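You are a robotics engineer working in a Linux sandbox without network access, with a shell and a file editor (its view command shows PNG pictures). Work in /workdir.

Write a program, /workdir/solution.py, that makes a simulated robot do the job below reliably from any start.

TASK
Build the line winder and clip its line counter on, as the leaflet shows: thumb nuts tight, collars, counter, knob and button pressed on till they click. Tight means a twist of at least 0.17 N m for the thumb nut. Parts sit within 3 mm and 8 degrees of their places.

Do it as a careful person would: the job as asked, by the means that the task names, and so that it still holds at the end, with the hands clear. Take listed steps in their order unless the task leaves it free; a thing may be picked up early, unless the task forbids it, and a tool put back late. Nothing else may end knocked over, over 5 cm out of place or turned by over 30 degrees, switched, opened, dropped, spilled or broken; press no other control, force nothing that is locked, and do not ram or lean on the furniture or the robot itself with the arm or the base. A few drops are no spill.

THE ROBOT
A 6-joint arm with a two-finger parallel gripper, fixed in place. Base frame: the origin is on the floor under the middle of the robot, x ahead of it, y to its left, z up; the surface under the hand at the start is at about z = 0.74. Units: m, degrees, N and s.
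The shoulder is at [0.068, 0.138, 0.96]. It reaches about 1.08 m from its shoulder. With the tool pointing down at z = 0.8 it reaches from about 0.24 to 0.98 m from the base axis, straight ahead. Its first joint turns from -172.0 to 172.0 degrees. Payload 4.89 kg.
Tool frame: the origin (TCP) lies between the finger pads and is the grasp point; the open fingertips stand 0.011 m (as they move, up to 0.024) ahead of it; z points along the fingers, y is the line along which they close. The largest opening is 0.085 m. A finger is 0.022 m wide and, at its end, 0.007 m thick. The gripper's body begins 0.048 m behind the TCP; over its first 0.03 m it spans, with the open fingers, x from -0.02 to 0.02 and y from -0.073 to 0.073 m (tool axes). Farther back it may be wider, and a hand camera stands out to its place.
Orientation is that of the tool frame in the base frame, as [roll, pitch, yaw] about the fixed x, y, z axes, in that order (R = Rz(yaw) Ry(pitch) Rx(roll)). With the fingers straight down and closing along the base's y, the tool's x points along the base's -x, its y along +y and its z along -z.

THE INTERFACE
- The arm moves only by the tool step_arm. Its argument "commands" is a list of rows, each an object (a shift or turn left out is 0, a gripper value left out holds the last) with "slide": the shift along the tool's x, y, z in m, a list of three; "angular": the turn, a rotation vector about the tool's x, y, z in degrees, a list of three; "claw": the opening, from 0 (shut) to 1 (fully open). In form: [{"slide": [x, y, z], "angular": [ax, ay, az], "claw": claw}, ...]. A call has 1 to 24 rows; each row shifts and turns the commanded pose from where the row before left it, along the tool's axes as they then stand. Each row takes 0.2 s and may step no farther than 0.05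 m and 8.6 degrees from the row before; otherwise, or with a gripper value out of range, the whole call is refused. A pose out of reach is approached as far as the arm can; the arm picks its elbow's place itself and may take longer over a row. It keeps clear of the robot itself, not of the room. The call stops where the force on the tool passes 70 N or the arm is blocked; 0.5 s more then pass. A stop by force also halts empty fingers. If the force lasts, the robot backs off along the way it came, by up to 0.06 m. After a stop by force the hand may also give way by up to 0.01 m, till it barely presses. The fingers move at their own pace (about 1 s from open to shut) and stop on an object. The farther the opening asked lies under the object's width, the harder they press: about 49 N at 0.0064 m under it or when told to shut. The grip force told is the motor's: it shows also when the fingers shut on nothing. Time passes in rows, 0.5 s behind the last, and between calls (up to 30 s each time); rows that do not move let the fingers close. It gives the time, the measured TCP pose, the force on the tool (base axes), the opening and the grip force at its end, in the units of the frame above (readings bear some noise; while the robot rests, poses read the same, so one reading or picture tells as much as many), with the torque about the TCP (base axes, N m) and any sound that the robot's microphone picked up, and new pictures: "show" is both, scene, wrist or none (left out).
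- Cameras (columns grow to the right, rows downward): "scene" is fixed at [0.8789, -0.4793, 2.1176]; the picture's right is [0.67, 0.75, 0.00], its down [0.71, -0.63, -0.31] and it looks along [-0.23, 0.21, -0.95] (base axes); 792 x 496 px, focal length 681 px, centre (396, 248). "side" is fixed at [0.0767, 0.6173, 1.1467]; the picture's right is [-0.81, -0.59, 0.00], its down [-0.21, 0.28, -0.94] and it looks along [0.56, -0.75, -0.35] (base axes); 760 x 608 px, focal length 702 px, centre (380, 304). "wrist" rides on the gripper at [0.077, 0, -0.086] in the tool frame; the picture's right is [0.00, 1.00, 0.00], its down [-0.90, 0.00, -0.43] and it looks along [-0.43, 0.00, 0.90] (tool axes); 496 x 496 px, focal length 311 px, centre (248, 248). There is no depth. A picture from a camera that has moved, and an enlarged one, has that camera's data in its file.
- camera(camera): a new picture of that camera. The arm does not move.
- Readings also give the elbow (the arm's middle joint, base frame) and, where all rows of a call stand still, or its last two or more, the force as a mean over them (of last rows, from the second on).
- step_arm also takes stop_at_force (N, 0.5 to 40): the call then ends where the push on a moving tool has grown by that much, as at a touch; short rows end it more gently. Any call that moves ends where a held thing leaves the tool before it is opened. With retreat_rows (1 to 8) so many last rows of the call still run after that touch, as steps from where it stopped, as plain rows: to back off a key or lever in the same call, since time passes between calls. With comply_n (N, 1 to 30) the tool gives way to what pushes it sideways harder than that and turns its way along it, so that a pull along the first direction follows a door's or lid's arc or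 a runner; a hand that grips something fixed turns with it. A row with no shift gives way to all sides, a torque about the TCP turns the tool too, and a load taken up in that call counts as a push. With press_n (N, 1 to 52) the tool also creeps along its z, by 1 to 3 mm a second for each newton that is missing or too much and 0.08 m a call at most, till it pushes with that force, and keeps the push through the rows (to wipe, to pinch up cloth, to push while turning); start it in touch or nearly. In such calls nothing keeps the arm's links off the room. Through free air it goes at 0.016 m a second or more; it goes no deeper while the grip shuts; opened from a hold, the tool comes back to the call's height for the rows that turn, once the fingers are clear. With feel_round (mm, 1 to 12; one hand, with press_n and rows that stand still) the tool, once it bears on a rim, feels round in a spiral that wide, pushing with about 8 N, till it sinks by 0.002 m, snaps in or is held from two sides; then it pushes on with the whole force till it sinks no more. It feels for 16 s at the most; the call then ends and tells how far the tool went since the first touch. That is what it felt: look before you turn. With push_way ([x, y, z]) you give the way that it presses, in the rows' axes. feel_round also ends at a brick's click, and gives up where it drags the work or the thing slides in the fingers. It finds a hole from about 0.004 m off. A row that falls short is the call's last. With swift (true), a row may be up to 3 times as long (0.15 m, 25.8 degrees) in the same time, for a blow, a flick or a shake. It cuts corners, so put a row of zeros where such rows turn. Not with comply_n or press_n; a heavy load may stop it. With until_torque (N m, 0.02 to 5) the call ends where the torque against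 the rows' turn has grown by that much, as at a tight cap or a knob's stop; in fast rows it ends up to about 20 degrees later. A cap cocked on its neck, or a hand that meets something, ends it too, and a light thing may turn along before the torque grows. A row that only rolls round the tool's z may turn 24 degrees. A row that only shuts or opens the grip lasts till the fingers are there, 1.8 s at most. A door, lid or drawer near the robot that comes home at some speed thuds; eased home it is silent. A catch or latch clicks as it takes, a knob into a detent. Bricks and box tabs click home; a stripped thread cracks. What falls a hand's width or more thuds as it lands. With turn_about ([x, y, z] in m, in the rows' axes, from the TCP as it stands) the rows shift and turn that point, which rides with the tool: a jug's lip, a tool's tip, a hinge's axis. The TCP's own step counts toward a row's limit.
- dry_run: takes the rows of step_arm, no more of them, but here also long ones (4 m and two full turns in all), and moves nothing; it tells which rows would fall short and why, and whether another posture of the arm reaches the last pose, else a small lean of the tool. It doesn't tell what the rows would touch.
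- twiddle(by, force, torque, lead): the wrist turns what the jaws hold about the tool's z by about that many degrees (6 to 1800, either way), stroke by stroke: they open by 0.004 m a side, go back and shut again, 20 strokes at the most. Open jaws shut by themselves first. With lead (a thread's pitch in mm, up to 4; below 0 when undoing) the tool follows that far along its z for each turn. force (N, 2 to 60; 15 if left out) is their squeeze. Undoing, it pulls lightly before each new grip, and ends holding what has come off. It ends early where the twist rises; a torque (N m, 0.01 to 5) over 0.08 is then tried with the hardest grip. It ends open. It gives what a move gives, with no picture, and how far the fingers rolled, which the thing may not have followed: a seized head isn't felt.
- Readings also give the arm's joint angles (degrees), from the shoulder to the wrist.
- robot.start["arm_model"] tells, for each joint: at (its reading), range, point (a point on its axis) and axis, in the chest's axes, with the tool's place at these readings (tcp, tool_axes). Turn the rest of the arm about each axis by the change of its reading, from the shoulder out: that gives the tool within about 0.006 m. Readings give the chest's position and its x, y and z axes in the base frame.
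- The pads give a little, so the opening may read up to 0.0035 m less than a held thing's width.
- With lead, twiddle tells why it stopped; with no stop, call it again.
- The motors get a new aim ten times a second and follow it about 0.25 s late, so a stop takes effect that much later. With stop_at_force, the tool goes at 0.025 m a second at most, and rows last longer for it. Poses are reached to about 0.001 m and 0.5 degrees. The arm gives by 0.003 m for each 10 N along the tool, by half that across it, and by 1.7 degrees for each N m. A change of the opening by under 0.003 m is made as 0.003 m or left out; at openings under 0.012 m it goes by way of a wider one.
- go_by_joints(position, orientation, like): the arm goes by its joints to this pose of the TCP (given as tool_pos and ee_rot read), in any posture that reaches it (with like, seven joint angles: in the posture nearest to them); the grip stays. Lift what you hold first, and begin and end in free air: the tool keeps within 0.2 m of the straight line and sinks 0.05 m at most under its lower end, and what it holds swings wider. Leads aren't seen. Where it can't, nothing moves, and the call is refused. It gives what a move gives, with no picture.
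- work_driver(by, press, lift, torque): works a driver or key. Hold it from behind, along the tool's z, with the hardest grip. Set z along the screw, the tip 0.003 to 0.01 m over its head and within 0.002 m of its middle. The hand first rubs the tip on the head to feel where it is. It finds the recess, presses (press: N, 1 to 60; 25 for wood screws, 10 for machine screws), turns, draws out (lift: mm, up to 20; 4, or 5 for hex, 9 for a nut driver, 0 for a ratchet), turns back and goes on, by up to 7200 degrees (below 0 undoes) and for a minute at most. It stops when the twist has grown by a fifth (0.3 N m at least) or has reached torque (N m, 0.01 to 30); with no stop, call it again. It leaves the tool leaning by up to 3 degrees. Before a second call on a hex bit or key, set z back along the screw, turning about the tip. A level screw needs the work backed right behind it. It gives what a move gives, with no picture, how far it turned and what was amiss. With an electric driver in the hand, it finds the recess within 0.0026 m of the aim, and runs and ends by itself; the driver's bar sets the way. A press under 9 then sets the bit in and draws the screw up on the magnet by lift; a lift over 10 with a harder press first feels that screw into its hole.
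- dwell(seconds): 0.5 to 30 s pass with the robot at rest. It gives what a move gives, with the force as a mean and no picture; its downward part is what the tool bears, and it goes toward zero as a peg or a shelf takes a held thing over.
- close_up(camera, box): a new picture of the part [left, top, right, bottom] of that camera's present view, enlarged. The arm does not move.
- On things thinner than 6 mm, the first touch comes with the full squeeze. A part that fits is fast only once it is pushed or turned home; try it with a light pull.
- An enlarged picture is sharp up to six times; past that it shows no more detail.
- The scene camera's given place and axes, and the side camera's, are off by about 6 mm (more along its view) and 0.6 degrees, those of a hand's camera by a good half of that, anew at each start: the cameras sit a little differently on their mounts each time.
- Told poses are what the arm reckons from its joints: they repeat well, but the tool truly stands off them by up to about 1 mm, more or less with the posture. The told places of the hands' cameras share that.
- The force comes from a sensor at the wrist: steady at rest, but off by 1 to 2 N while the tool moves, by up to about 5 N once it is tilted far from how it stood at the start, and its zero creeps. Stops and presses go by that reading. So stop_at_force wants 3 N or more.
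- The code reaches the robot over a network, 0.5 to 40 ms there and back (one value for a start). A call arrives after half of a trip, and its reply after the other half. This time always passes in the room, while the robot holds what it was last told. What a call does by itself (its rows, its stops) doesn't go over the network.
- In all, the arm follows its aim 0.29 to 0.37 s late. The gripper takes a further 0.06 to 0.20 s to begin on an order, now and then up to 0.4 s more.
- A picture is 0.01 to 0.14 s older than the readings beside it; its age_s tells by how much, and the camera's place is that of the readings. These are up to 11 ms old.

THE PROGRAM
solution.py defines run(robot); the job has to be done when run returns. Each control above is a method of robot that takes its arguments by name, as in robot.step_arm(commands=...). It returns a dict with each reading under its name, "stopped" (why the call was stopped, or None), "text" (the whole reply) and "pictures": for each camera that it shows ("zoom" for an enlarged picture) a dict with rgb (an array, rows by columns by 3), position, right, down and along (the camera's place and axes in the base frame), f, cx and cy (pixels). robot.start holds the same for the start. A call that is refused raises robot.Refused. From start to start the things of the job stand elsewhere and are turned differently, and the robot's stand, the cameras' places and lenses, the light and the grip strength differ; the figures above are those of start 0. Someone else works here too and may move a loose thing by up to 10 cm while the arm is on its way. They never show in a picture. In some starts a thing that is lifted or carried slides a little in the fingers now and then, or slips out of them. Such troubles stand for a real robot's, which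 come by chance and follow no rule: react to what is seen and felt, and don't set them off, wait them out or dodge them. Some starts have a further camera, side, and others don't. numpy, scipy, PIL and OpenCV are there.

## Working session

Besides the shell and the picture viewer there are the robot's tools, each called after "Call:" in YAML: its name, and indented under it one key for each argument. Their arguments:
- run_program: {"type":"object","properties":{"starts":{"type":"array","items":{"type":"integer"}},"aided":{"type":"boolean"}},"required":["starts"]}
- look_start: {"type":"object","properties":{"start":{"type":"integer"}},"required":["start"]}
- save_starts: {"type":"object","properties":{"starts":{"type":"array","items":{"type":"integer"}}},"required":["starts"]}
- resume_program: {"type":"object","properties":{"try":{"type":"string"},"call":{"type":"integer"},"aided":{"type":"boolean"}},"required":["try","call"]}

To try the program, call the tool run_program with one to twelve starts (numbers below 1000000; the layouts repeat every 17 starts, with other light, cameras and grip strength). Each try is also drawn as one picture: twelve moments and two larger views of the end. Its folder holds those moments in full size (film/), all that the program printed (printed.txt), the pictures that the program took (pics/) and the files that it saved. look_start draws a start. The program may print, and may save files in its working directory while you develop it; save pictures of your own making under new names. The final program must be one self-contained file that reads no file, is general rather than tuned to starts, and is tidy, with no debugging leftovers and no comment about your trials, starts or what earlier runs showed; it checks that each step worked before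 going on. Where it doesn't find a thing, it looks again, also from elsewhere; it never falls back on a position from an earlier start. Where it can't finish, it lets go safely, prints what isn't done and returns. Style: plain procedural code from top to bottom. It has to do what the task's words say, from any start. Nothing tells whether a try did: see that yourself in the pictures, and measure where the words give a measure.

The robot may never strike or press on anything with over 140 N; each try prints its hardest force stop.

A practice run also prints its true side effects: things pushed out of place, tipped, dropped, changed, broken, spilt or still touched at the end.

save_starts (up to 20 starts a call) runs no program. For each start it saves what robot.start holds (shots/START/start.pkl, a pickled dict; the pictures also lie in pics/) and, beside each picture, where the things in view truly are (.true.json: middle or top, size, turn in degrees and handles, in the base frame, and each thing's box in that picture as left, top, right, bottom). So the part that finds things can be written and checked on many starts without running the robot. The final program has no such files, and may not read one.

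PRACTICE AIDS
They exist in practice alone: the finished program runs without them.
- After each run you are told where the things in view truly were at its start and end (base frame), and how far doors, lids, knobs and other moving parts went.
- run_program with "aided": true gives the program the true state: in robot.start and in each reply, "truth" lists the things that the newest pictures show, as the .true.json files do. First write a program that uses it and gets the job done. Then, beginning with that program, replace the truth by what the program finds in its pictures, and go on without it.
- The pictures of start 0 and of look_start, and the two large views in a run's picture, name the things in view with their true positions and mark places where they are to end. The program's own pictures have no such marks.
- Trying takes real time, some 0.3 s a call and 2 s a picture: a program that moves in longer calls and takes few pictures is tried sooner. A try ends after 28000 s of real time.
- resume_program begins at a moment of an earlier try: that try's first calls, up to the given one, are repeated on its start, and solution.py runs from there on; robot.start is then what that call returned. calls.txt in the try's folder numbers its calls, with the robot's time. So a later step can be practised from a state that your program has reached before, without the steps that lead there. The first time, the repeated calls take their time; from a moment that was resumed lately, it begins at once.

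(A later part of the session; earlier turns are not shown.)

View /workdir/runs/002_start0/pics/001_zoom.png

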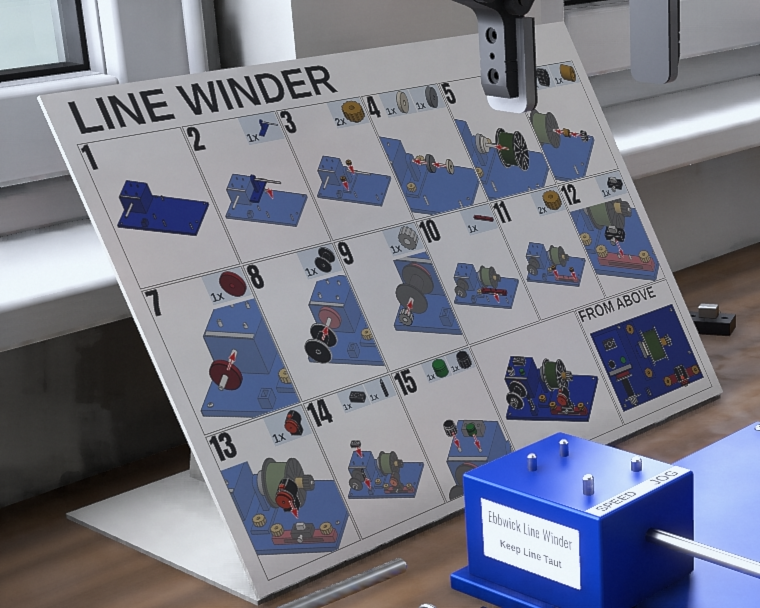

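View /workdir/runs/002_start0/pics/003_wrist.png

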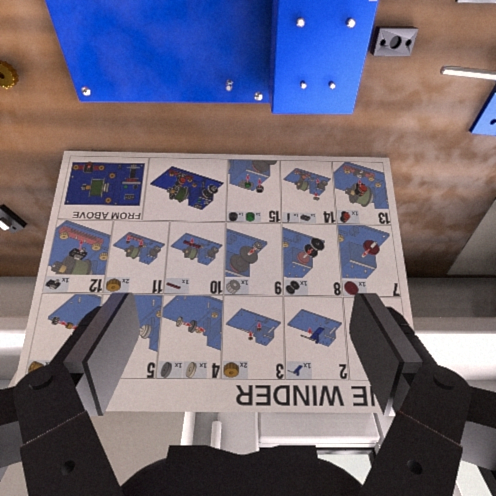

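View /workdir/runs/002_start0/pics/004_zoom.png

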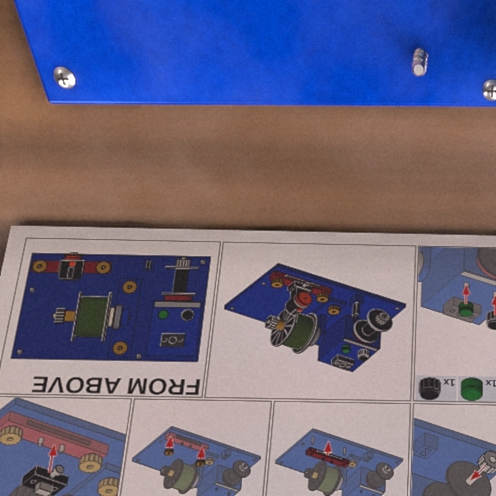

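View /workdir/runs/002_start0/film.png

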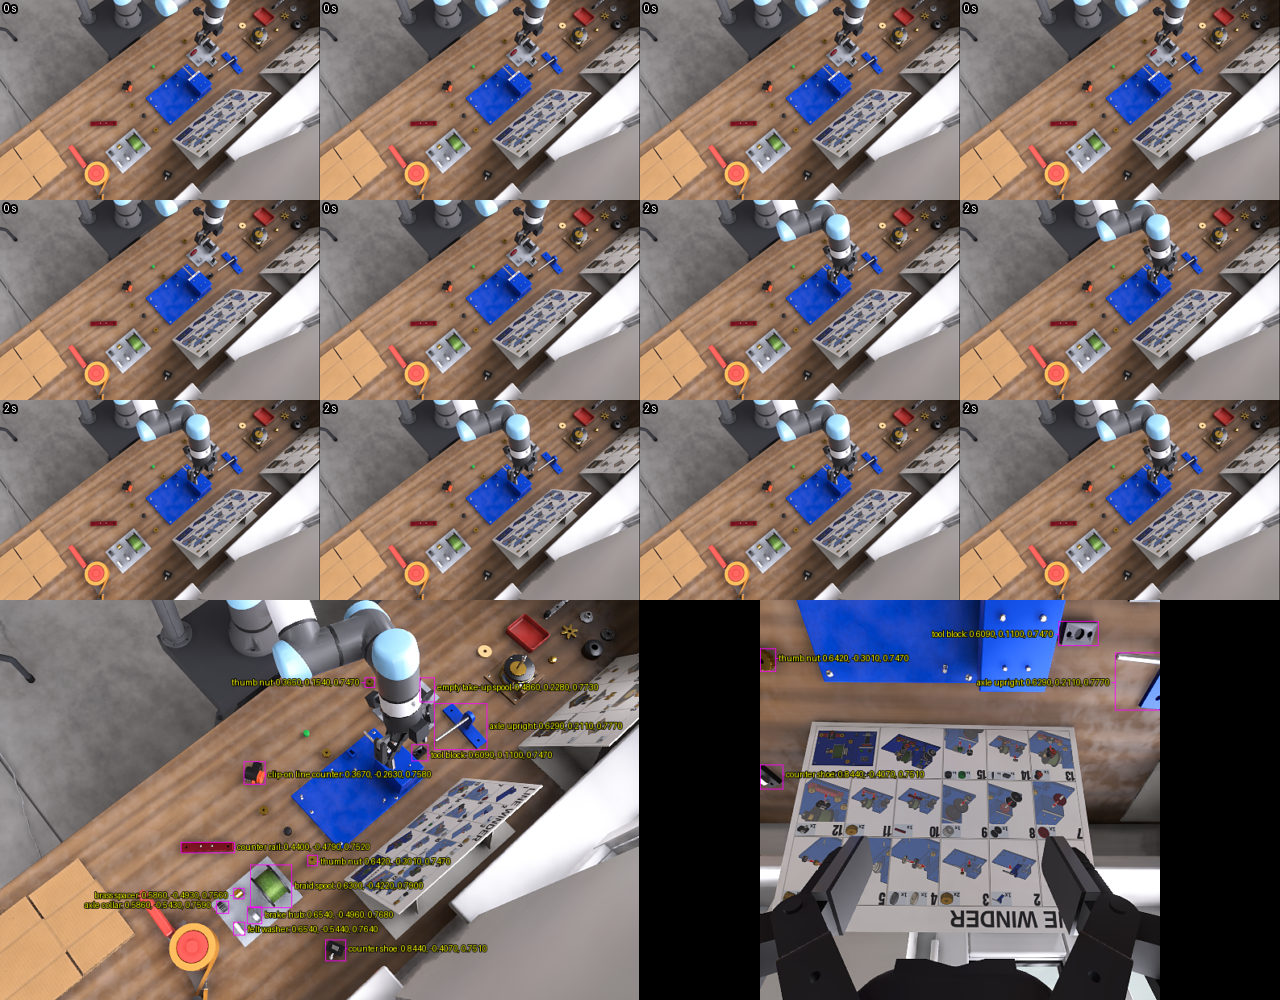

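```bash
cd /workdir; mkdir -p dev; cat > dev/lib.py <<'EOF'
import numpy as np, os, sys, pickle
from scipy.spatial.transform import Rotation as Rot
from PIL import Image
Ct = np.array([[0, 1, 0], [-0.9025, 0, -0.4306], [-0.4306, 0, 0.9025]]).T
def pose(r):
    return np.array(r["tool_pos"]), Rot.from_euler("xyz", r["ee_rot"], degrees=True).as_matrix()
def down(yaw):
    "tool pointing down; yaw = heading of tool x in degrees"
    a=np.radians(yaw); x=np.array([np.cos(a),np.sin(a),0]); z=np.array([0,0,-1.])
    return np.array([x,np.cross(z,x),z]).T
class Bot:
    def __init__(s,robot):
        s.robot=robot; s.r=robot.start; s.log=[]
    def move(s,p,R=None,step=0.045,claw=None,**kw):
        p=np.array(p,float)
        p0, R0 = pose(s.r)
        if R is None: R=R0
        rv = Rot.from_matrix(R0.T @ R).as_rotvec()
        n = int(max(1, np.ceil(np.linalg.norm(p - p0) / step), np.ceil(np.degrees(np.linalg.norm(rv)) / 8)))
        rows = []
        for i in range(n):
            Ri = R0 @ Rot.from_rotvec(rv * i / n).as_matrix()
            rows.append({"slide": [float(v) for v in Ri.T @ (p - p0) / n], "angular": [float(v) for v in np.degrees(rv) / n]})
            if claw is not None: rows[-1]['claw']=claw
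        for i in range(0, n, 24):
            s.r = s.robot.step_arm(commands=rows[i:i + 24], **kw)
        q,Q=pose(s.r)
        print('move',np.round(p,4),'err',np.round((q-p)*1000,1),np.round(np.degrees(Rot.from_matrix(Q@R.T).as_rotvec()),2),s.r['stopped'],s.r['force'],s.r['joint angles'])
        return s.r
    def look(s,cam,target,dn):
        a = np.array(target) - np.array(cam); a = a / np.linalg.norm(a)
        rt = np.cross(dn,a); rt /= np.linalg.norm(rt)
        d = np.cross(a, rt)
        R = np.array([rt, d, a]).T @ Ct.T
        s.move(np.array(cam) - R @ np.array([0.077, 0, -0.086]), R)
    def pic(s,name,box=None,camera='wrist'):
        if box is None:
            r=s.robot.camera(camera=camera); pc=r['pictures'][camera]
        else:
            r=s.robot.close_up(camera=camera,box=[int(b) for b in box]); pc=r['pictures']['zoom']
        pc=dict(pc); pc['pose']=pose(s.r); pc['truth']=r.get('truth')
        Image.fromarray(pc['rgb']).save(name+'.png'); pickle.dump(pc,open(name+'.pkl','wb'))
        return pc
def project(pc,P):
    d=np.asarray(P,float)-np.array(pc['position'])
    z=d@np.array(pc['along'])
    return np.stack([pc['cx']+pc['f']*(d@np.array(pc['right']))/z, pc['cy']+pc['f']*(d@np.array(pc['down']))/z],-1)
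def ray(pc,uv):
    uv=np.asarray(uv,float)
    return np.array(pc['along'])+((uv[...,0:1]-pc['cx'])*np.array(pc['right'])+(uv[...,1:2]-pc['cy'])*np.array(pc['down']))/pc['f']
def onz(pc,uv,z):
    d=ray(pc,uv); o=np.array(pc['position'])
    return o+d*((z-o[2])/d[...,2:3])
def tri(obs):
    A=np.zeros((3,3));b=np.zeros(3)
    for pc,uv in obs:
        d=ray(pc,uv); d/=np.linalg.norm(d); M=np.eye(3)-np.outer(d,d); A+=M; b+=M@np.array(pc['position'])
    return np.linalg.solve(A,b)
EOF
python3 - <<'EOF'
import sys,json; sys.path.insert(0,'/workdir/dev')
from lib import *
w=json.load(open('/workdir/runs/002_start0/pics/003_wrist.json')); s=json.load(open('/workdir/runs/002_start0/pics/001_zoom.json'))
print(tri([(w,(389,158)),(s,(258,602))]),tri([(w,(64,151)),(s,(721,396))]), tri([(w,(370,386)),(s,(70,104))]), tri([(w,(235,387)),(s,(330,66))]))
EOF
```

```text
[0.73706377 0.14258503 0.74867462] [ 0.72586218 -0.26828569  0.7522114 ] [0.90615676 0.10252272 0.9831805 ] [ 0.86114683 -0.04833014  0.99715018]
```

```bash
cd /workdir; cat > solution.py <<'EOF'
import sys; sys.path.insert(0,'/workdir/dev')
from lib import *
def run(robot):
    b=Bot(robot)
    BL=np.array([0.737,0.143,0.749]); U=np.array([-0.011,-0.411,0]); V=np.array([0.135,0,0.24]); V/=np.linalg.norm(V)
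    n=np.cross(U,V); n/=np.linalg.norm(n)
    if n[2]<0: n=-n
    for row in range(3):
        for col in range(3):
            c=BL+U*(0.025+0.95*(col*2+1)/6)+V*(0.05+0.084*(2-row))
            b.look(c+V*0.05+n*0.24,c+V*0.05,V)
            pc=b.pic(f'l{row}{col}')
            for k in range(2):
                cc=BL+U*(0.025+0.95*(col*2+k+0.5)/6)+V*(0.05+0.084*(2-row))
                u,v=project(pc,cc)
                b.pic(f'p{row*6+col*2+k+1:02d}',[u-62,v-62,u+62,v+62])
EOF
```

```text
(no output)
```

Call:
run_program:
  starts: [0]

```text
start 0: the program ran to its end; ended at 22 s after 36 calls; force stops 0; side effects: none; picture: runs/003_start0/film.png
truly, at the start (base frame, m): axle upright middle [0.629, 0.211, 0.777], turned 85.0 degrees; brake hub middle [0.654, -0.496, 0.768], turned 0.0 degrees; felt washer middle [0.654, -0.544, 0.764], turned 0.0 degrees; braid spool middle [0.63, -0.422, 0.79], turned 0.0 degrees; brass spacer middle [0.586, -0.493, 0.756], turned 0.0 degrees; drive disc middle [0.456, 0.135, 0.769], turned -90.0 degrees; empty take-up spool middle [0.486, 0.228, 0.773], turned -90.0 degrees; counter rail middle [0.44, -0.479, 0.752], turned -130.0 degrees; counter shoe middle [0.844, -0.407, 0.751], turned 25.0 degrees; line guide middle [0.562, 0.182, 0.779], turned -90.0 degrees; tool block middle [0.609, 0.11, 0.747], turned -90.0 degrees; axle collar middle [0.586, -0.543, 0.759], turned 0.0 degrees; shaft collar middle [0.508, 0.135, 0.757], turned -90.0 degrees; clip-on line counter middle [0.367, -0.263, 0.758], turned 121.0 degrees; thumb nut middle [0.365, 0.154, 0.747], turned -165.0 degrees; thumb nut middle [0.642, -0.301, 0.747], turned -132.0 degrees
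truly, at the end (base frame, m): axle upright middle [0.629, 0.211, 0.777], turned 85.0 degrees; brake hub middle [0.654, -0.496, 0.768], turned 0.0 degrees; felt washer middle [0.654, -0.544, 0.764], turned 0.0 degrees; braid spool middle [0.63, -0.422, 0.79], turned 0.0 degrees; brass spacer middle [0.586, -0.493, 0.756], turned 0.0 degrees; drive disc middle [0.456, 0.135, 0.769], turned -90.0 degrees; empty take-up spool middle [0.486, 0.228, 0.773], turned -90.0 degrees; counter rail middle [0.44, -0.479, 0.752], turned -130.0 degrees; counter shoe middle [0.844, -0.407, 0.751], turned 25.0 degrees; line guide middle [0.562, 0.182, 0.779], turned -90.0 degrees; tool block middle [0.609, 0.11, 0.747], turned -90.0 degrees; axle collar middle [0.586, -0.543, 0.759], turned 0.0 degrees; shaft collar middle [0.508, 0.135, 0.757], turned -90.0 degrees; clip-on line counter middle [0.367, -0.263, 0.758], turned 121.0 degrees; thumb nut middle [0.365, 0.154, 0.747], turned -165.0 degrees; thumb nut middle [0.642, -0.301, 0.747], turned -132.0 degrees
move [0.7697 0.0707 1.0742] err [ 0.6 -0.1 -0.5] [-0.16  0.34 -0.11] None [-0.2, 2.3, -0.7] [-5.8, 16.1, 0.0, 96.8, 147.8, 88.2, -4.1]
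move [ 0.7662 -0.0595  1.0742] err [-0.4 -0.7 -0.2] [ 0.24 -0.36 -0.12] None [-0.6, 2.3, -0.7] [-19.3, 14.9, 0.0, 98.5, 147.6, 80.0, -15.1]
move [ 0.7627 -0.1896  1.0742] err [0.5 1.8 0.5] [-0.16 -0.06  0.49] None [-0.3, 2.7, -0.9] [-31.1, 17.5, 0.0, 94.2, 143.3, 73.7, -26.0]
move [0.7285 0.0707 1.001 ] err [ 0.7 -1.1  0.3] [0.   0.04 0.  ] None [-0.9, 2.9, -0.3] [-6.5, 16.0, 0.0, 109.4, 160.4, 87.5, -4.8]
move [ 0.725  -0.0595  1.001 ] err [ 0.1 -0.6  0.7] [ 0.08 -0.06 -0.04] None [-0.2, 2.7, -0.6] [-20.7, 14.8, 0.0, 110.6, 159.1, 79.4, -16.4]
move [ 0.7215 -0.1896  1.001 ] err [-0.2  2.4 -0.4] [ 0.16 -0.06 -0.28] None [-0.5, 2.7, -1.1] [-33.3, 17.2, 0.0, 106.8, 155.1, 72.7, -27.1]
move [0.6873 0.0707 0.9278] err [-0.9 -1.9 -1.3] [-0.24  0.14  0.23] None [-0.2, 2.5, -1.1] [-7.1, 18.5, 0.0, 120.4, 173.8, 87.2, -5.6]
move [ 0.6838 -0.0595  0.9278] err [-0.3  0.7 -0.6] [-0.08  0.14 -0.15] None [-0.5, 2.5, -0.3] [-22.2, 17.4, 0.0, 121.4, 172.1, 78.7, -17.8]
move [ 0.6804 -0.1896  0.9278] err [-0.2 -0.8  0.6] [ 0.08  0.14 -0.04] None [-0.5, 2.6, -0.7] [-36.1, 19.5, 0.0, 117.0, 166.6, 71.3, -30.0]
```

```bash
cd /workdir; cat > dev/mont.py <<'EOF'
import sys
from PIL import Image, ImageDraw
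def mont(files,out,cols=3,rot=0,size=None,label=True):
    ims=[Image.open(f).convert('RGB') for f in files]
    if rot: ims=[i.rotate(rot) for i in ims]
    if size: ims=[i.resize((size,int(size*i.size[1]/i.size[0])),Image.LANCZOS) for i in ims]
    w=max(i.size[0] for i in ims);h=max(i.size[1] for i in ims)
    M=Image.new('RGB',(w*cols,h*((len(ims)+cols-1)//cols)))
    for j,im in enumerate(ims):
        if label: ImageDraw.Draw(im).text((3,3),'/'.join(files[j].split('/')[-2:]),fill=(255,255,0))
        M.paste(im,((j%cols)*w,(j//cols)*h))
    M.save(out)
if __name__=='__main__':
    mont(sys.argv[3:],sys.argv[1],int(sys.argv[2]))
EOF
python3 -c "
import sys; sys.path.insert(0,'dev')
from mont import mont
for k in range(3): mont([f'runs/003_start0/p{i:02d}.png' for i in range(k*6+1,k*6+7)],f'm{k}.png',3,180,label=False)
"
```

```text
(no output)
```

View /workdir/m0.png

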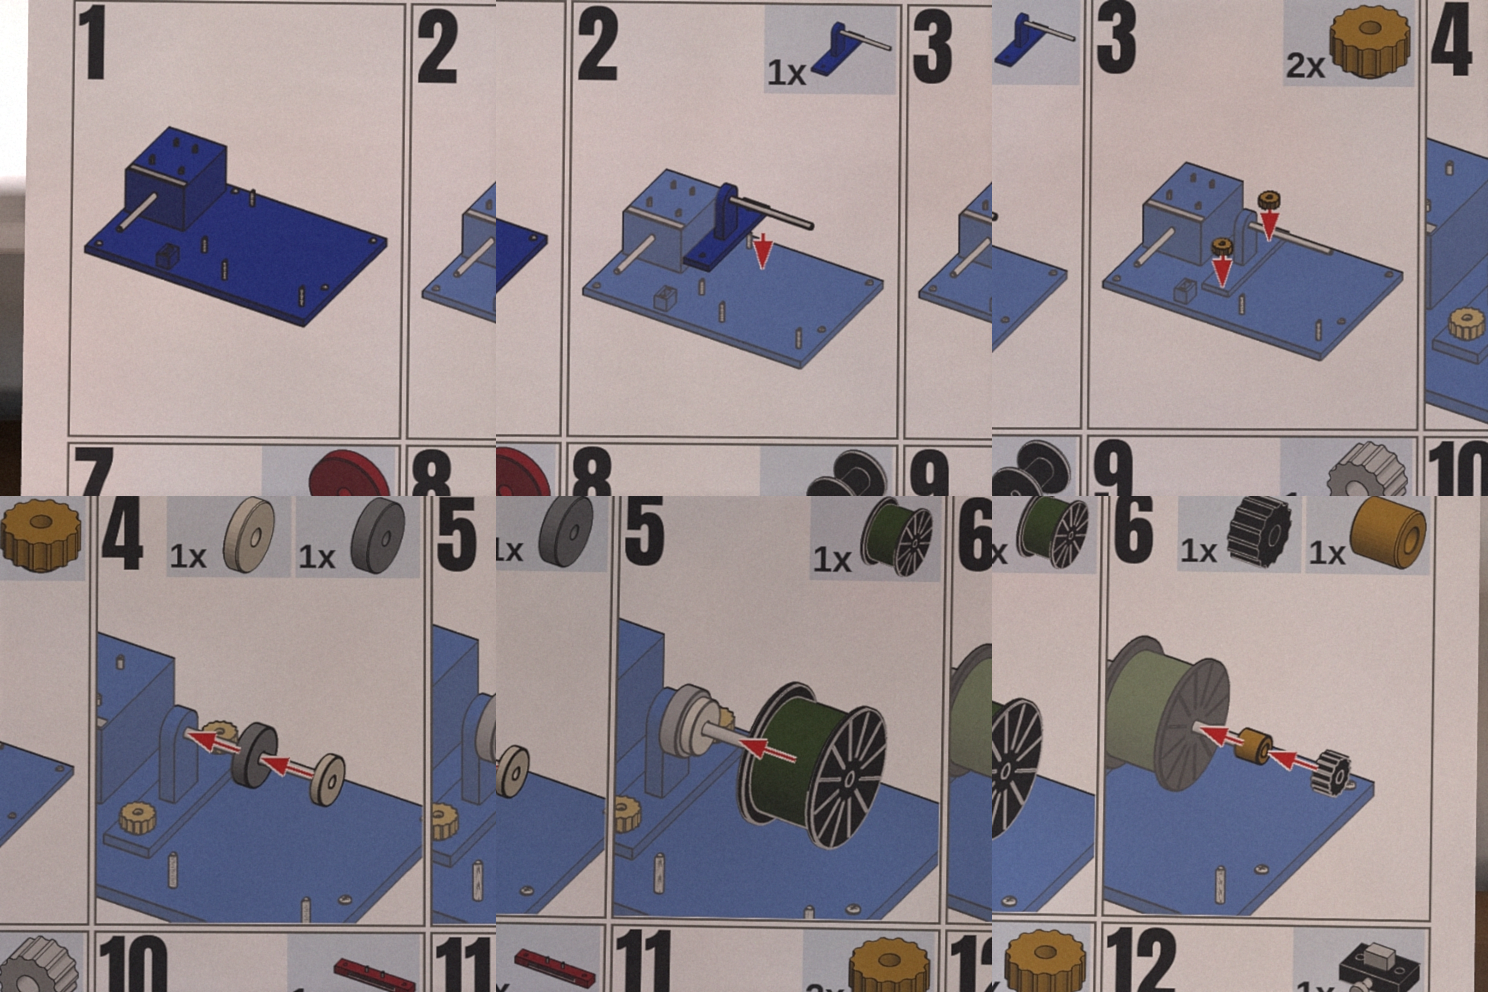

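View /workdir/m1.png

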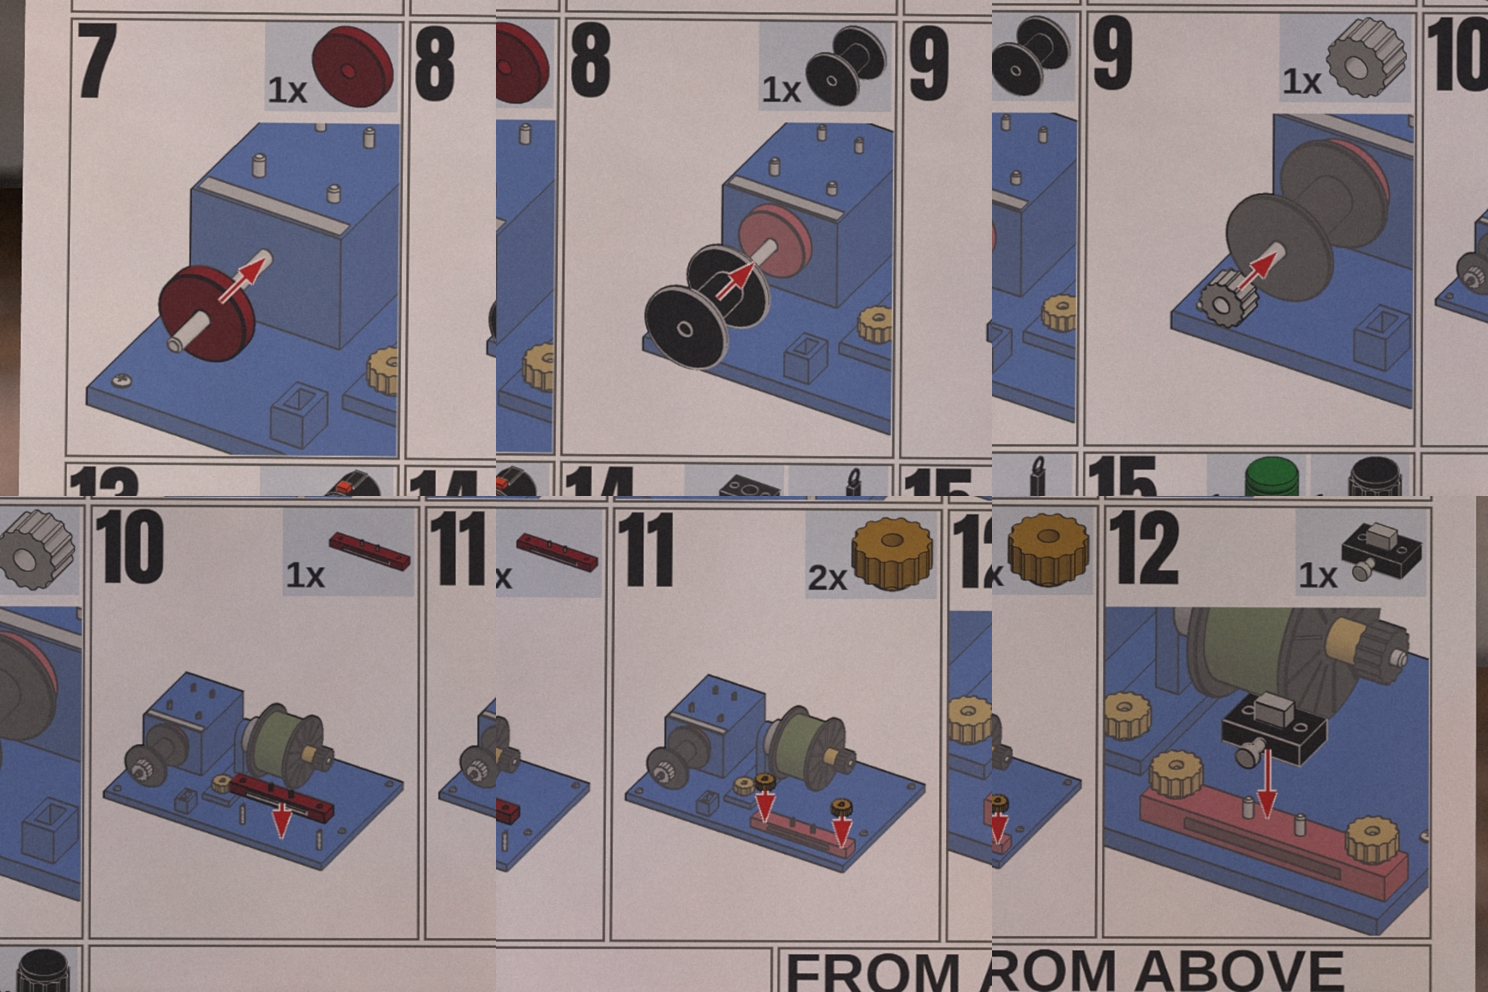

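View /workdir/m2.png

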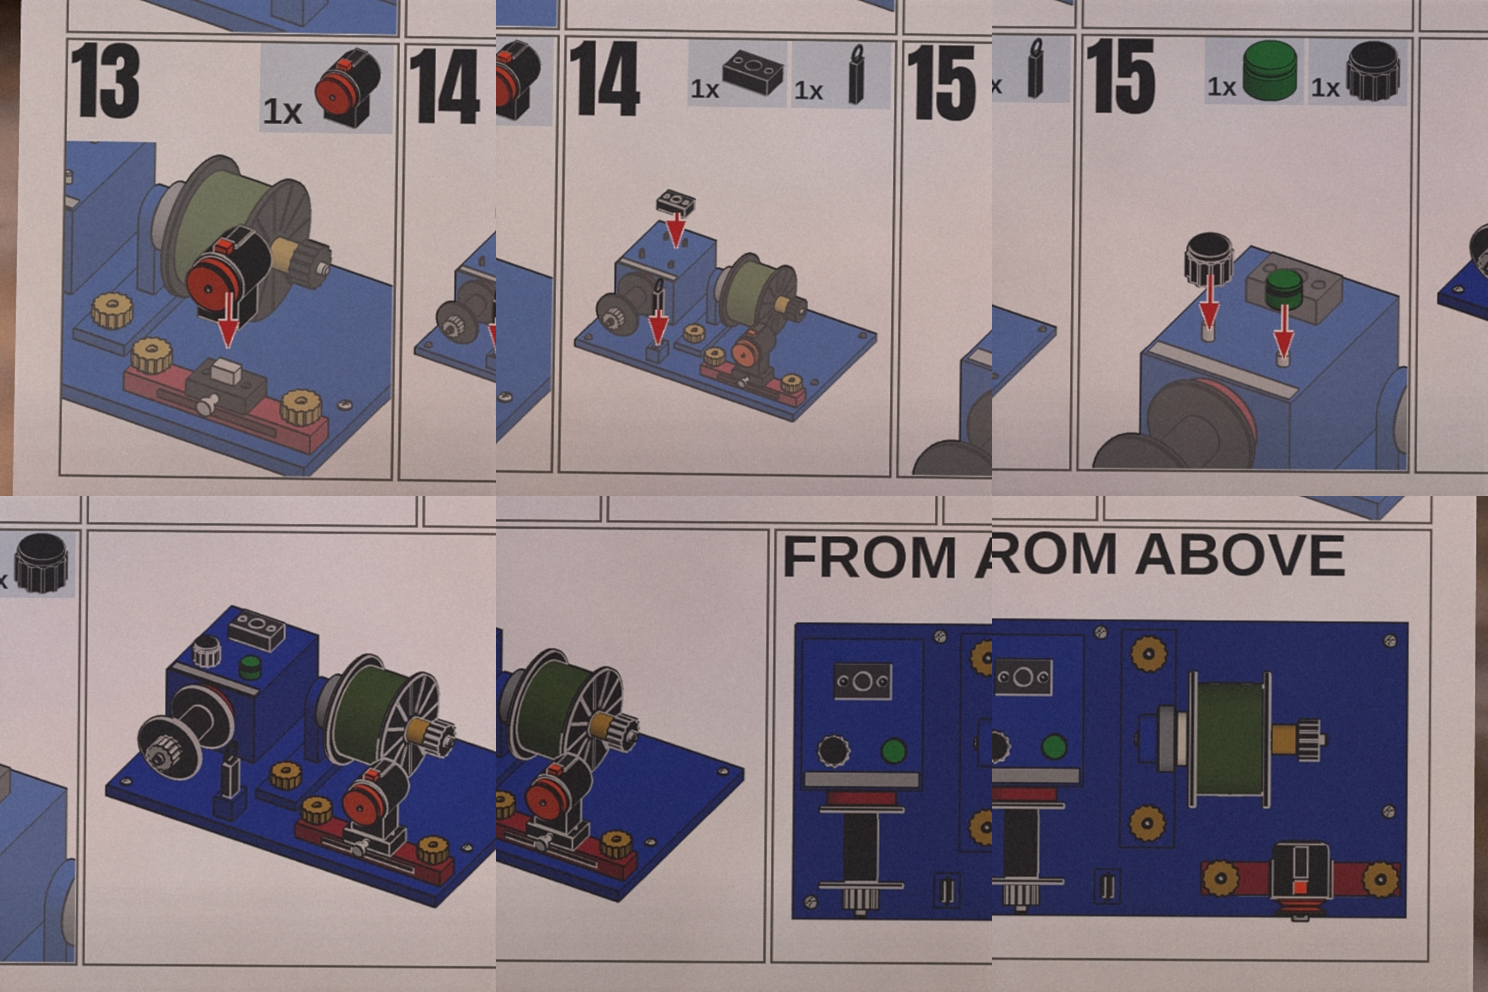

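```bash
cd /workdir; python3 - <<'EOF'
import json,glob,numpy as np
for i in range(17):
    T={}
    for f in glob.glob(f'shots/{i}/pics/*.true.json'):
        for t in json.load(open(f))['things']: T[(t['name'],tuple(t['centre']))]=t
    ref=[t for t in T.values() if t['name']=='braid spool'][0]
    a=np.radians(ref['yaw']); R=np.array([[np.cos(a),np.sin(a)],[-np.sin(a),np.cos(a)]])
    print('--',i,ref['centre'],ref['yaw'],len(T))
    for k in sorted(T):
        t=T[k]
        if t['name'] in('brake hub','felt washer','brass spacer','axle collar','shaft collar','empty take-up spool','braid spool') and i>1: continue
        print('   ',t['name'].ljust(22),np.round(R@(np.array(t['centre'][:2])-ref['centre'][:2]),3),t['centre'],'r=%.2f'%np.hypot(*t['centre'][:2]),(t['yaw']-ref['yaw']+180)%360-180,t['tilt'],t['size'] if i==0 or t['name'] in('speed knob','jog button') else '')
EOF
python3 -c "
from PIL import Image
ims=[Image.open(f'shots/{i}/pics/000_scene.png') for i in range(17)]
for k in range(3):
    M=Image.new('RGB',(792*2,496*3))
    for j,im in enumerate(ims[k*6:k*6+6]): M.paste(im,((j%2)*792,(j//2)*496))
    M.save(f'm{k}.png')"
```

```text
-- 0 [0.63, -0.422, 0.79] 0.0 16
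    axle collar            [-0.044 -0.121] [0.586, -0.543, 0.759] r=0.80 0.0 90 [0.027, 0.027, 0.014]
    axle upright           [-0.001  0.633] [0.629, 0.211, 0.777] r=0.66 85.0 90 [0.074, 0.144, 0.137]
    braid spool            [0. 0.] [0.63, -0.422, 0.79] r=0.76 0.0 90 [0.09, 0.09, 0.054]
    brake hub              [ 0.024 -0.074] [0.654, -0.496, 0.768] r=0.82 0.0 90 [0.044, 0.044, 0.012]
    brass spacer           [-0.044 -0.071] [0.586, -0.493, 0.756] r=0.77 0.0 90 [0.02, 0.02, 0.018]
    clip-on line counter   [-0.263  0.159] [0.367, -0.263, 0.758] r=0.45 121.0 83 [0.037, 0.049, 0.056]
    counter rail           [-0.19  -0.057] [0.44, -0.479, 0.752] r=0.65 -130.0 0 [0.132, 0.022, 0.024]
    counter shoe           [0.214 0.015] [0.844, -0.407, 0.751] r=0.94 25.0 0 [0.042, 0.041, 0.022]
    drive disc             [-0.174  0.557] [0.456, 0.135, 0.769] r=0.48 -90.0 90 [0.046, 0.046, 0.01]
    empty take-up spool    [-0.144  0.65 ] [0.486, 0.228, 0.773] r=0.54 -90.0 90 [0.056, 0.056, 0.054]
    felt washer            [ 0.024 -0.122] [0.654, -0.544, 0.764] r=0.85 0.0 90 [0.036, 0.036, 0.008]
    line guide             [-0.068  0.604] [0.562, 0.182, 0.779] r=0.59 -90.0 0 [0.008, 0.019, 0.065]
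    shaft collar           [-0.122  0.557] [0.508, 0.135, 0.757] r=0.53 -90.0 90 [0.023, 0.023, 0.014]
    thumb nut              [-0.265  0.576] [0.365, 0.154, 0.747] r=0.40 -165.0 0 [0.024, 0.024, 0.015]
    thumb nut              [0.012 0.121] [0.642, -0.301, 0.747] r=0.71 -132.0 0 [0.024, 0.024, 0.015]
    tool block             [-0.021  0.532] [0.609, 0.11, 0.747] r=0.62 -90.0 0 [0.038, 0.024, 0.014]
-- 1 [0.885, 0.147, 0.79] 45.0 16
    axle collar            [-0.043 -0.121] [0.94, 0.031, 0.759] r=0.94 0.0 90 
    axle upright           [-0.004  0.64 ] [0.43, 0.597, 0.777] r=0.74 91.0 90 
    braid spool            [0. 0.] [0.885, 0.147, 0.79] r=0.90 0.0 90 
    brake hub              [ 0.025 -0.074] [0.955, 0.112, 0.768] r=0.96 0.0 90 
    brass spacer           [-0.044 -0.071] [0.904, 0.066, 0.756] r=0.91 0.0 90 
    clip-on line counter   [-0.183  0.202] [0.613, 0.16, 0.758] r=0.63 44.0 83 
    counter rail           [-0.277  0.049] [0.654, -0.014, 0.752] r=0.65 135.0 0 
    counter shoe           [-0.178  0.068] [0.711, 0.069, 0.751] r=0.71 73.0 0 
    drive disc             [-0.174  0.557] [0.368, 0.418, 0.769] r=0.56 -90.0 90 
    empty take-up spool    [-0.144  0.65 ] [0.324, 0.505, 0.773] r=0.60 -90.0 90 
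    felt washer            [ 0.025 -0.122] [0.989, 0.078, 0.764] r=0.99 0.0 90 
    line guide             [-0.068  0.604] [0.41, 0.526, 0.779] r=0.67 -90.0 0 
    shaft collar           [-0.122  0.557] [0.405, 0.455, 0.757] r=0.61 -90.0 90 
    thumb nut              [-0.278  0.295] [0.48, 0.159, 0.747] r=0.51 -113.0 0 
    thumb nut              [-0.259  0.144] [0.6, 0.066, 0.747] r=0.60 -77.0 0 
    tool block             [-0.262  0.394] [0.421, 0.24, 0.747] r=0.48 -171.0 0 
-- 2 [0.85, 0.112, 0.79] 45.0 16
    axle upright           [0.11  0.598] [0.505, 0.613, 0.777] r=0.79 80.0 90 
    clip-on line counter   [-0.007  0.158] [0.733, 0.219, 0.758] r=0.77 -134.0 83 
    counter rail           [-0.319  0.04 ] [0.596, -0.085, 0.752] r=0.60 2.0 0 
    counter shoe           [-0.202  0.209] [0.559, 0.117, 0.751] r=0.57 -19.0 0 
    drive disc             [-0.174  0.557] [0.333, 0.383, 0.769] r=0.51 -90.0 90 
    line guide             [-0.068  0.604] [0.375, 0.491, 0.779] r=0.62 -90.0 0 
    thumb nut              [-0.291  0.512] [0.282, 0.268, 0.747] r=0.39 41.0 0 
    thumb nut              [-0.094  0.148] [0.679, 0.15, 0.747] r=0.70 81.0 0 
    tool block             [-0.209  0.436] [0.394, 0.272, 0.747] r=0.48 100.0 0 
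-- 3 [0.815, 0.147, 0.79] 45.0 16
    axle upright           [0.001 0.64 ] [0.363, 0.6, 0.777] r=0.70 93.0 90 
    clip-on line counter   [-0.113 -0.023] [0.751, 0.051, 0.758] r=0.75 141.0 83 
    counter rail           [-0.246  0.144] [0.539, 0.075, 0.752] r=0.54 -55.0 0 
    counter shoe           [0.186 0.112] [0.867, 0.358, 0.751] r=0.94 -103.0 0 
    drive disc             [-0.174  0.557] [0.298, 0.418, 0.769] r=0.51 -90.0 90 
    line guide             [-0.069  0.605] [0.339, 0.526, 0.779] r=0.63 -90.0 0 
    thumb nut              [-0.334  0.483] [0.237, 0.252, 0.747] r=0.35 145.0 0 
    thumb nut              [-0.228  0.442] [0.341, 0.298, 0.747] r=0.45 44.0 0 
    tool block             [0.057 0.512] [0.493, 0.549, 0.747] r=0.74 33.0 0 
-- 4 [0.885, 0.218, 0.79] 45.0 16
    axle upright           [0.006 0.633] [0.442, 0.67, 0.777] r=0.80 91.0 90 
    clip-on line counter   [-0.161 -0.073] [0.823, 0.053, 0.758] r=0.82 152.0 83 
    counter rail           [-0.17   0.013] [0.756, 0.107, 0.752] r=0.76 -176.0 0 
    counter shoe           [-0.278  0.275] [0.494, 0.216, 0.751] r=0.54 118.0 0 
    drive disc             [-0.174  0.557] [0.368, 0.489, 0.769] r=0.61 -90.0 90 
    line guide             [-0.068  0.604] [0.41, 0.597, 0.779] r=0.72 -90.0 0 
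    thumb nut              [-0.103  0.112] [0.733, 0.225, 0.747] r=0.77 91.0 0 
    thumb nut              [-0.038  0.098] [0.789, 0.26, 0.747] r=0.83 116.0 0 
    tool block             [-0.208  0.465] [0.409, 0.4, 0.747] r=0.57 56.0 0 
-- 5 [0.85, 0.182, 0.79] 45.0 16
    axle upright           [-0.006  0.626] [0.403, 0.621, 0.777] r=0.74 90.0 90 
    clip-on line counter   [-0.107 -0.096] [0.842, 0.038, 0.758] r=0.84 -34.0 83 
    counter rail           [-0.351  0.134] [0.507, 0.028, 0.752] r=0.51 -5.0 0 
    counter shoe           [0.132 0.029] [0.923, 0.296, 0.751] r=0.97 -24.0 0 
    drive disc             [-0.174  0.557] [0.333, 0.453, 0.769] r=0.56 -90.0 90 
    line guide             [-0.068  0.604] [0.375, 0.561, 0.779] r=0.67 -90.0 0 
    thumb nut              [-0.19   0.351] [0.467, 0.296, 0.747] r=0.55 161.0 0 
    thumb nut              [0.031 0.137] [0.775, 0.301, 0.747] r=0.83 98.0 0 
    tool block             [0.144 0.624] [0.51, 0.725, 0.747] r=0.89 67.0 0 
-- 6 [0.921, 0.253, 0.79] 45.0 16
    axle upright           [0.095 0.636] [0.538, 0.77, 0.777] r=0.94 85.0 90 
    clip-on line counter   [-0.207  0.036] [0.749, 0.132, 0.758] r=0.76 -55.0 83 
    counter rail           [-0.317  0.103] [0.624, 0.102, 0.752] r=0.63 -76.0 0 
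    counter shoe           [0.161 0.037] [1.009, 0.393, 0.751] r=1.08 29.0 0 
    drive disc             [-0.174  0.557] [0.404, 0.524, 0.769] r=0.66 -90.0 90 
    line guide             [-0.069  0.605] [0.445, 0.632, 0.779] r=0.77 -90.0 0 
    thumb nut              [-0.144  0.147] [0.715, 0.255, 0.747] r=0.76 -66.0 0 
    thumb nut              [0.015 0.1  ] [0.861, 0.334, 0.747] r=0.92 93.0 0 
    tool block             [-0.295  0.359] [0.459, 0.298, 0.747] r=0.55 -133.0 0 
-- 7 [0.885, 0.218, 0.79] 45.0 16
    axle upright           [0.065 0.632] [0.484, 0.711, 0.777] r=0.86 100.0 90 
    clip-on line counter   [0.107 0.002] [0.959, 0.295, 0.758] r=1.00 -25.0 83 
    counter rail           [-0.06   0.114] [0.762, 0.256, 0.752] r=0.80 55.0 0 
    counter shoe           [-0.246  0.102] [0.639, 0.116, 0.751] r=0.65 -92.0 0 
    drive disc             [-0.174  0.557] [0.368, 0.489, 0.769] r=0.61 -90.0 90 
    line guide             [-0.068  0.604] [0.41, 0.597, 0.779] r=0.72 -90.0 0 
    thumb nut              [-0.189  0.446] [0.436, 0.4, 0.747] r=0.59 -138.0 0 
    thumb nut              [-0.272  0.204] [0.548, 0.17, 0.747] r=0.57 102.0 0 
    tool block             [-0.327  0.377] [0.387, 0.253, 0.747] r=0.46 -165.0 0 
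-- 8 [0.921, 0.112, 0.79] 45.0 16
    axle upright           [0.005 0.64 ] [0.472, 0.568, 0.777] r=0.74 89.0 90 
    clip-on line counter   [-0.261  0.182] [0.608, 0.056, 0.758] r=0.61 115.0 83 
    counter rail           [-0.314 -0.013] [0.708, -0.119, 0.752] r=0.72 74.0 0 
    counter shoe           [0.013 0.134] [0.836, 0.216, 0.751] r=0.86 120.0 0 
    drive disc             [-0.174  0.557] [0.404, 0.383, 0.769] r=0.56 -90.0 90 
    line guide             [-0.069  0.605] [0.445, 0.491, 0.779] r=0.66 -90.0 0 
    thumb nut              [-0.183  0.419] [0.495, 0.279, 0.747] r=0.57 30.0 0 
    thumb nut              [-0.185  0.028] [0.771, 0.001, 0.747] r=0.77 165.0 0 
    tool block             [-0.25   0.498] [0.392, 0.287, 0.747] r=0.49 -15.0 0 
-- 9 [0.885, 0.077, 0.79] 45.0 16
    axle upright           [0.112 0.622] [0.525, 0.596, 0.777] r=0.79 107.0 90 
    clip-on line counter   [-0.218  0.061] [0.688, -0.034, 0.758] r=0.69 -110.0 83 
    counter rail           [-0.333  0.026] [0.631, -0.14, 0.752] r=0.65 -101.0 0 
    counter shoe           [-0.226  0.325] [0.495, 0.147, 0.751] r=0.52 -61.0 0 
    drive disc             [-0.175  0.556] [0.368, 0.347, 0.769] r=0.51 -90.0 90 
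    line guide             [-0.069  0.603] [0.41, 0.455, 0.779] r=0.61 -90.0 0 
    thumb nut              [-0.211  0.386] [0.463, 0.201, 0.747] r=0.50 -79.0 0 
    thumb nut              [-0.34   0.233] [0.48, 0.001, 0.747] r=0.48 -170.0 0 
    tool block             [-0.35   0.517] [0.272, 0.195, 0.747] r=0.33 167.0 0 
-- 10 [0.85, 0.112, 0.79] 45.0 16
    axle upright           [0.023 0.628] [0.422, 0.572, 0.777] r=0.71 82.0 90 
    clip-on line counter   [0.138 0.015] [0.937, 0.22, 0.758] r=0.96 -98.0 83 
    counter rail           [-0.058  0.167] [0.691, 0.189, 0.752] r=0.72 -169.0 0 
    counter shoe           [-0.133  0.047] [0.723, 0.051, 0.751] r=0.72 40.0 0 
    drive disc             [-0.174  0.557] [0.333, 0.383, 0.769] r=0.51 -90.0 90 
    line guide             [-0.068  0.604] [0.375, 0.491, 0.779] r=0.62 -90.0 0 
    thumb nut              [0.011 0.518] [0.491, 0.486, 0.747] r=0.69 -95.0 0 
    thumb nut              [-0.296  0.154] [0.532, 0.012, 0.747] r=0.53 -124.0 0 
    tool block             [-0.204  0.332] [0.471, 0.203, 0.747] r=0.51 -104.0 0 
-- 11 [0.78, -0.422, 0.79] 0.0 16
    axle upright           [0.073 0.644] [0.853, 0.222, 0.777] r=0.88 97.0 90 
    clip-on line counter   [-0.237 -0.053] [0.543, -0.475, 0.758] r=0.72 74.0 83 
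    counter rail           [-0.335  0.153] [0.445, -0.269, 0.752] r=0.52 -15.0 0 
    counter shoe           [ 0.207 -0.016] [0.987, -0.438, 0.751] r=1.08 -88.0 0 
    drive disc             [-0.174  0.557] [0.606, 0.135, 0.769] r=0.62 -90.0 90 
    line guide             [-0.068  0.604] [0.712, 0.182, 0.779] r=0.73 -90.0 0 
    thumb nut              [-0.216  0.387] [0.564, -0.035, 0.747] r=0.57 -162.0 0 
    thumb nut              [-0.037  0.162] [0.743, -0.26, 0.747] r=0.79 -98.0 0 
    tool block             [-0.272  0.577] [0.508, 0.155, 0.747] r=0.53 -168.0 0 
-- 12 [0.885, 0.076, 0.79] 45.0 16
    axle upright           [0.088 0.636] [0.498, 0.588, 0.777] r=0.77 77.0 90 
    clip-on line counter   [-0.245  0.095] [0.644, -0.03, 0.758] r=0.64 -86.0 83 
    counter rail           [-0.17   0.051] [0.729, -0.008, 0.752] r=0.73 73.0 0 
    counter shoe           [-0.231  0.225] [0.563, 0.072, 0.751] r=0.57 42.0 0 
    drive disc             [-0.174  0.557] [0.368, 0.347, 0.769] r=0.51 -90.0 90 
    line guide             [-0.068  0.604] [0.41, 0.455, 0.779] r=0.61 -90.0 0 
    thumb nut              [-0.335  0.344] [0.405, 0.082, 0.747] r=0.41 151.0 0 
    thumb nut              [-0.061  0.136] [0.746, 0.129, 0.747] r=0.76 -130.0 0 
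    tool block             [-0.245  0.568] [0.31, 0.304, 0.747] r=0.43 154.0 0 
-- 13 [0.921, 0.112, 0.79] 45.0 16
    axle upright           [-0.01   0.626] [0.471, 0.548, 0.777] r=0.72 90.0 90 
    clip-on line counter   [-0.138  0.176] [0.699, 0.139, 0.768] r=0.71 -23.0 0 
    counter rail           [-0.164 -0.059] [0.847, -0.046, 0.752] r=0.85 -49.0 0 
    counter shoe           [-0.159  0.09 ] [0.745, 0.063, 0.751] r=0.75 13.0 0 
    drive disc             [-0.174  0.557] [0.404, 0.383, 0.769] r=0.56 -90.0 90 
    line guide             [-0.069  0.605] [0.445, 0.491, 0.779] r=0.66 -90.0 0 
    thumb nut              [-0.272  0.149] [0.623, 0.025, 0.747] r=0.62 -119.0 0 
    thumb nut              [-0.264  0.064] [0.689, -0.03, 0.747] r=0.69 31.0 0 
    tool block             [-0.286  0.525] [0.347, 0.281, 0.747] r=0.45 -115.0 0 
-- 14 [0.85, 0.253, 0.79] 45.0 16
    axle upright           [0.006 0.628] [0.41, 0.701, 0.777] r=0.81 91.0 90 
    clip-on line counter   [-0.202 -0.055] [0.746, 0.071, 0.758] r=0.75 104.0 83 
    counter rail           [-0.226  0.143] [0.589, 0.194, 0.752] r=0.62 54.0 0 
    counter shoe           [-0.124 -0.075] [0.815, 0.112, 0.751] r=0.82 -60.0 0 
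    drive disc             [-0.174  0.557] [0.333, 0.524, 0.769] r=0.62 -90.0 90 
    line guide             [-0.068  0.604] [0.375, 0.632, 0.779] r=0.73 -90.0 0 
    thumb nut              [-0.297  0.342] [0.398, 0.285, 0.747] r=0.49 -149.0 0 
    thumb nut              [-0.052  0.133] [0.719, 0.31, 0.747] r=0.78 -42.0 0 
    tool block             [-0.23   0.477] [0.35, 0.428, 0.747] r=0.55 81.0 0 
-- 15 [0.63, -0.472, 0.79] 0.0 16
    axle upright           [-0.01   0.626] [0.62, 0.154, 0.777] r=0.64 90.0 90 
    clip-on line counter   [-0.38   0.084] [0.25, -0.388, 0.758] r=0.46 84.0 83 
    counter rail           [-0.085  0.118] [0.545, -0.354, 0.752] r=0.65 -24.0 0 
    counter shoe           [-0.262 -0.139] [0.368, -0.611, 0.751] r=0.71 -38.0 0 
    drive disc             [-0.174  0.557] [0.456, 0.085, 0.769] r=0.46 -90.0 90 
    line guide             [-0.068  0.604] [0.562, 0.132, 0.779] r=0.58 -90.0 0 
    thumb nut              [-0.279  0.349] [0.351, -0.123, 0.747] r=0.37 -82.0 0 
    thumb nut              [-0.045  0.516] [0.585, 0.044, 0.747] r=0.59 80.0 0 
    tool block             [-0.254  0.241] [0.376, -0.231, 0.747] r=0.44 -55.0 0 
-- 16 [0.63, -0.572, 0.79] 0.0 16
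    axle upright           [-0.01   0.626] [0.62, 0.054, 0.777] r=0.62 90.0 90 
    clip-on line counter   [ 0.103 -0.117] [0.733, -0.689, 0.758] r=1.01 -142.0 83 
    counter rail           [-0.342  0.236] [0.288, -0.336, 0.752] r=0.44 -7.0 0 
    counter shoe           [0.05  0.136] [0.68, -0.436, 0.751] r=0.81 15.0 0 
    drive disc             [-0.174  0.557] [0.456, -0.015, 0.769] r=0.46 -90.0 90 
    line guide             [-0.068  0.604] [0.562, 0.032, 0.779] r=0.56 -90.0 0 
    thumb nut              [-0.28   0.101] [0.35, -0.471, 0.747] r=0.59 0.0 0 
    thumb nut              [-0.086  0.117] [0.544, -0.455, 0.747] r=0.71 -75.0 0 
    tool block             [-0.029  0.517] [0.601, -0.055, 0.747] r=0.60 33.0 0 
```

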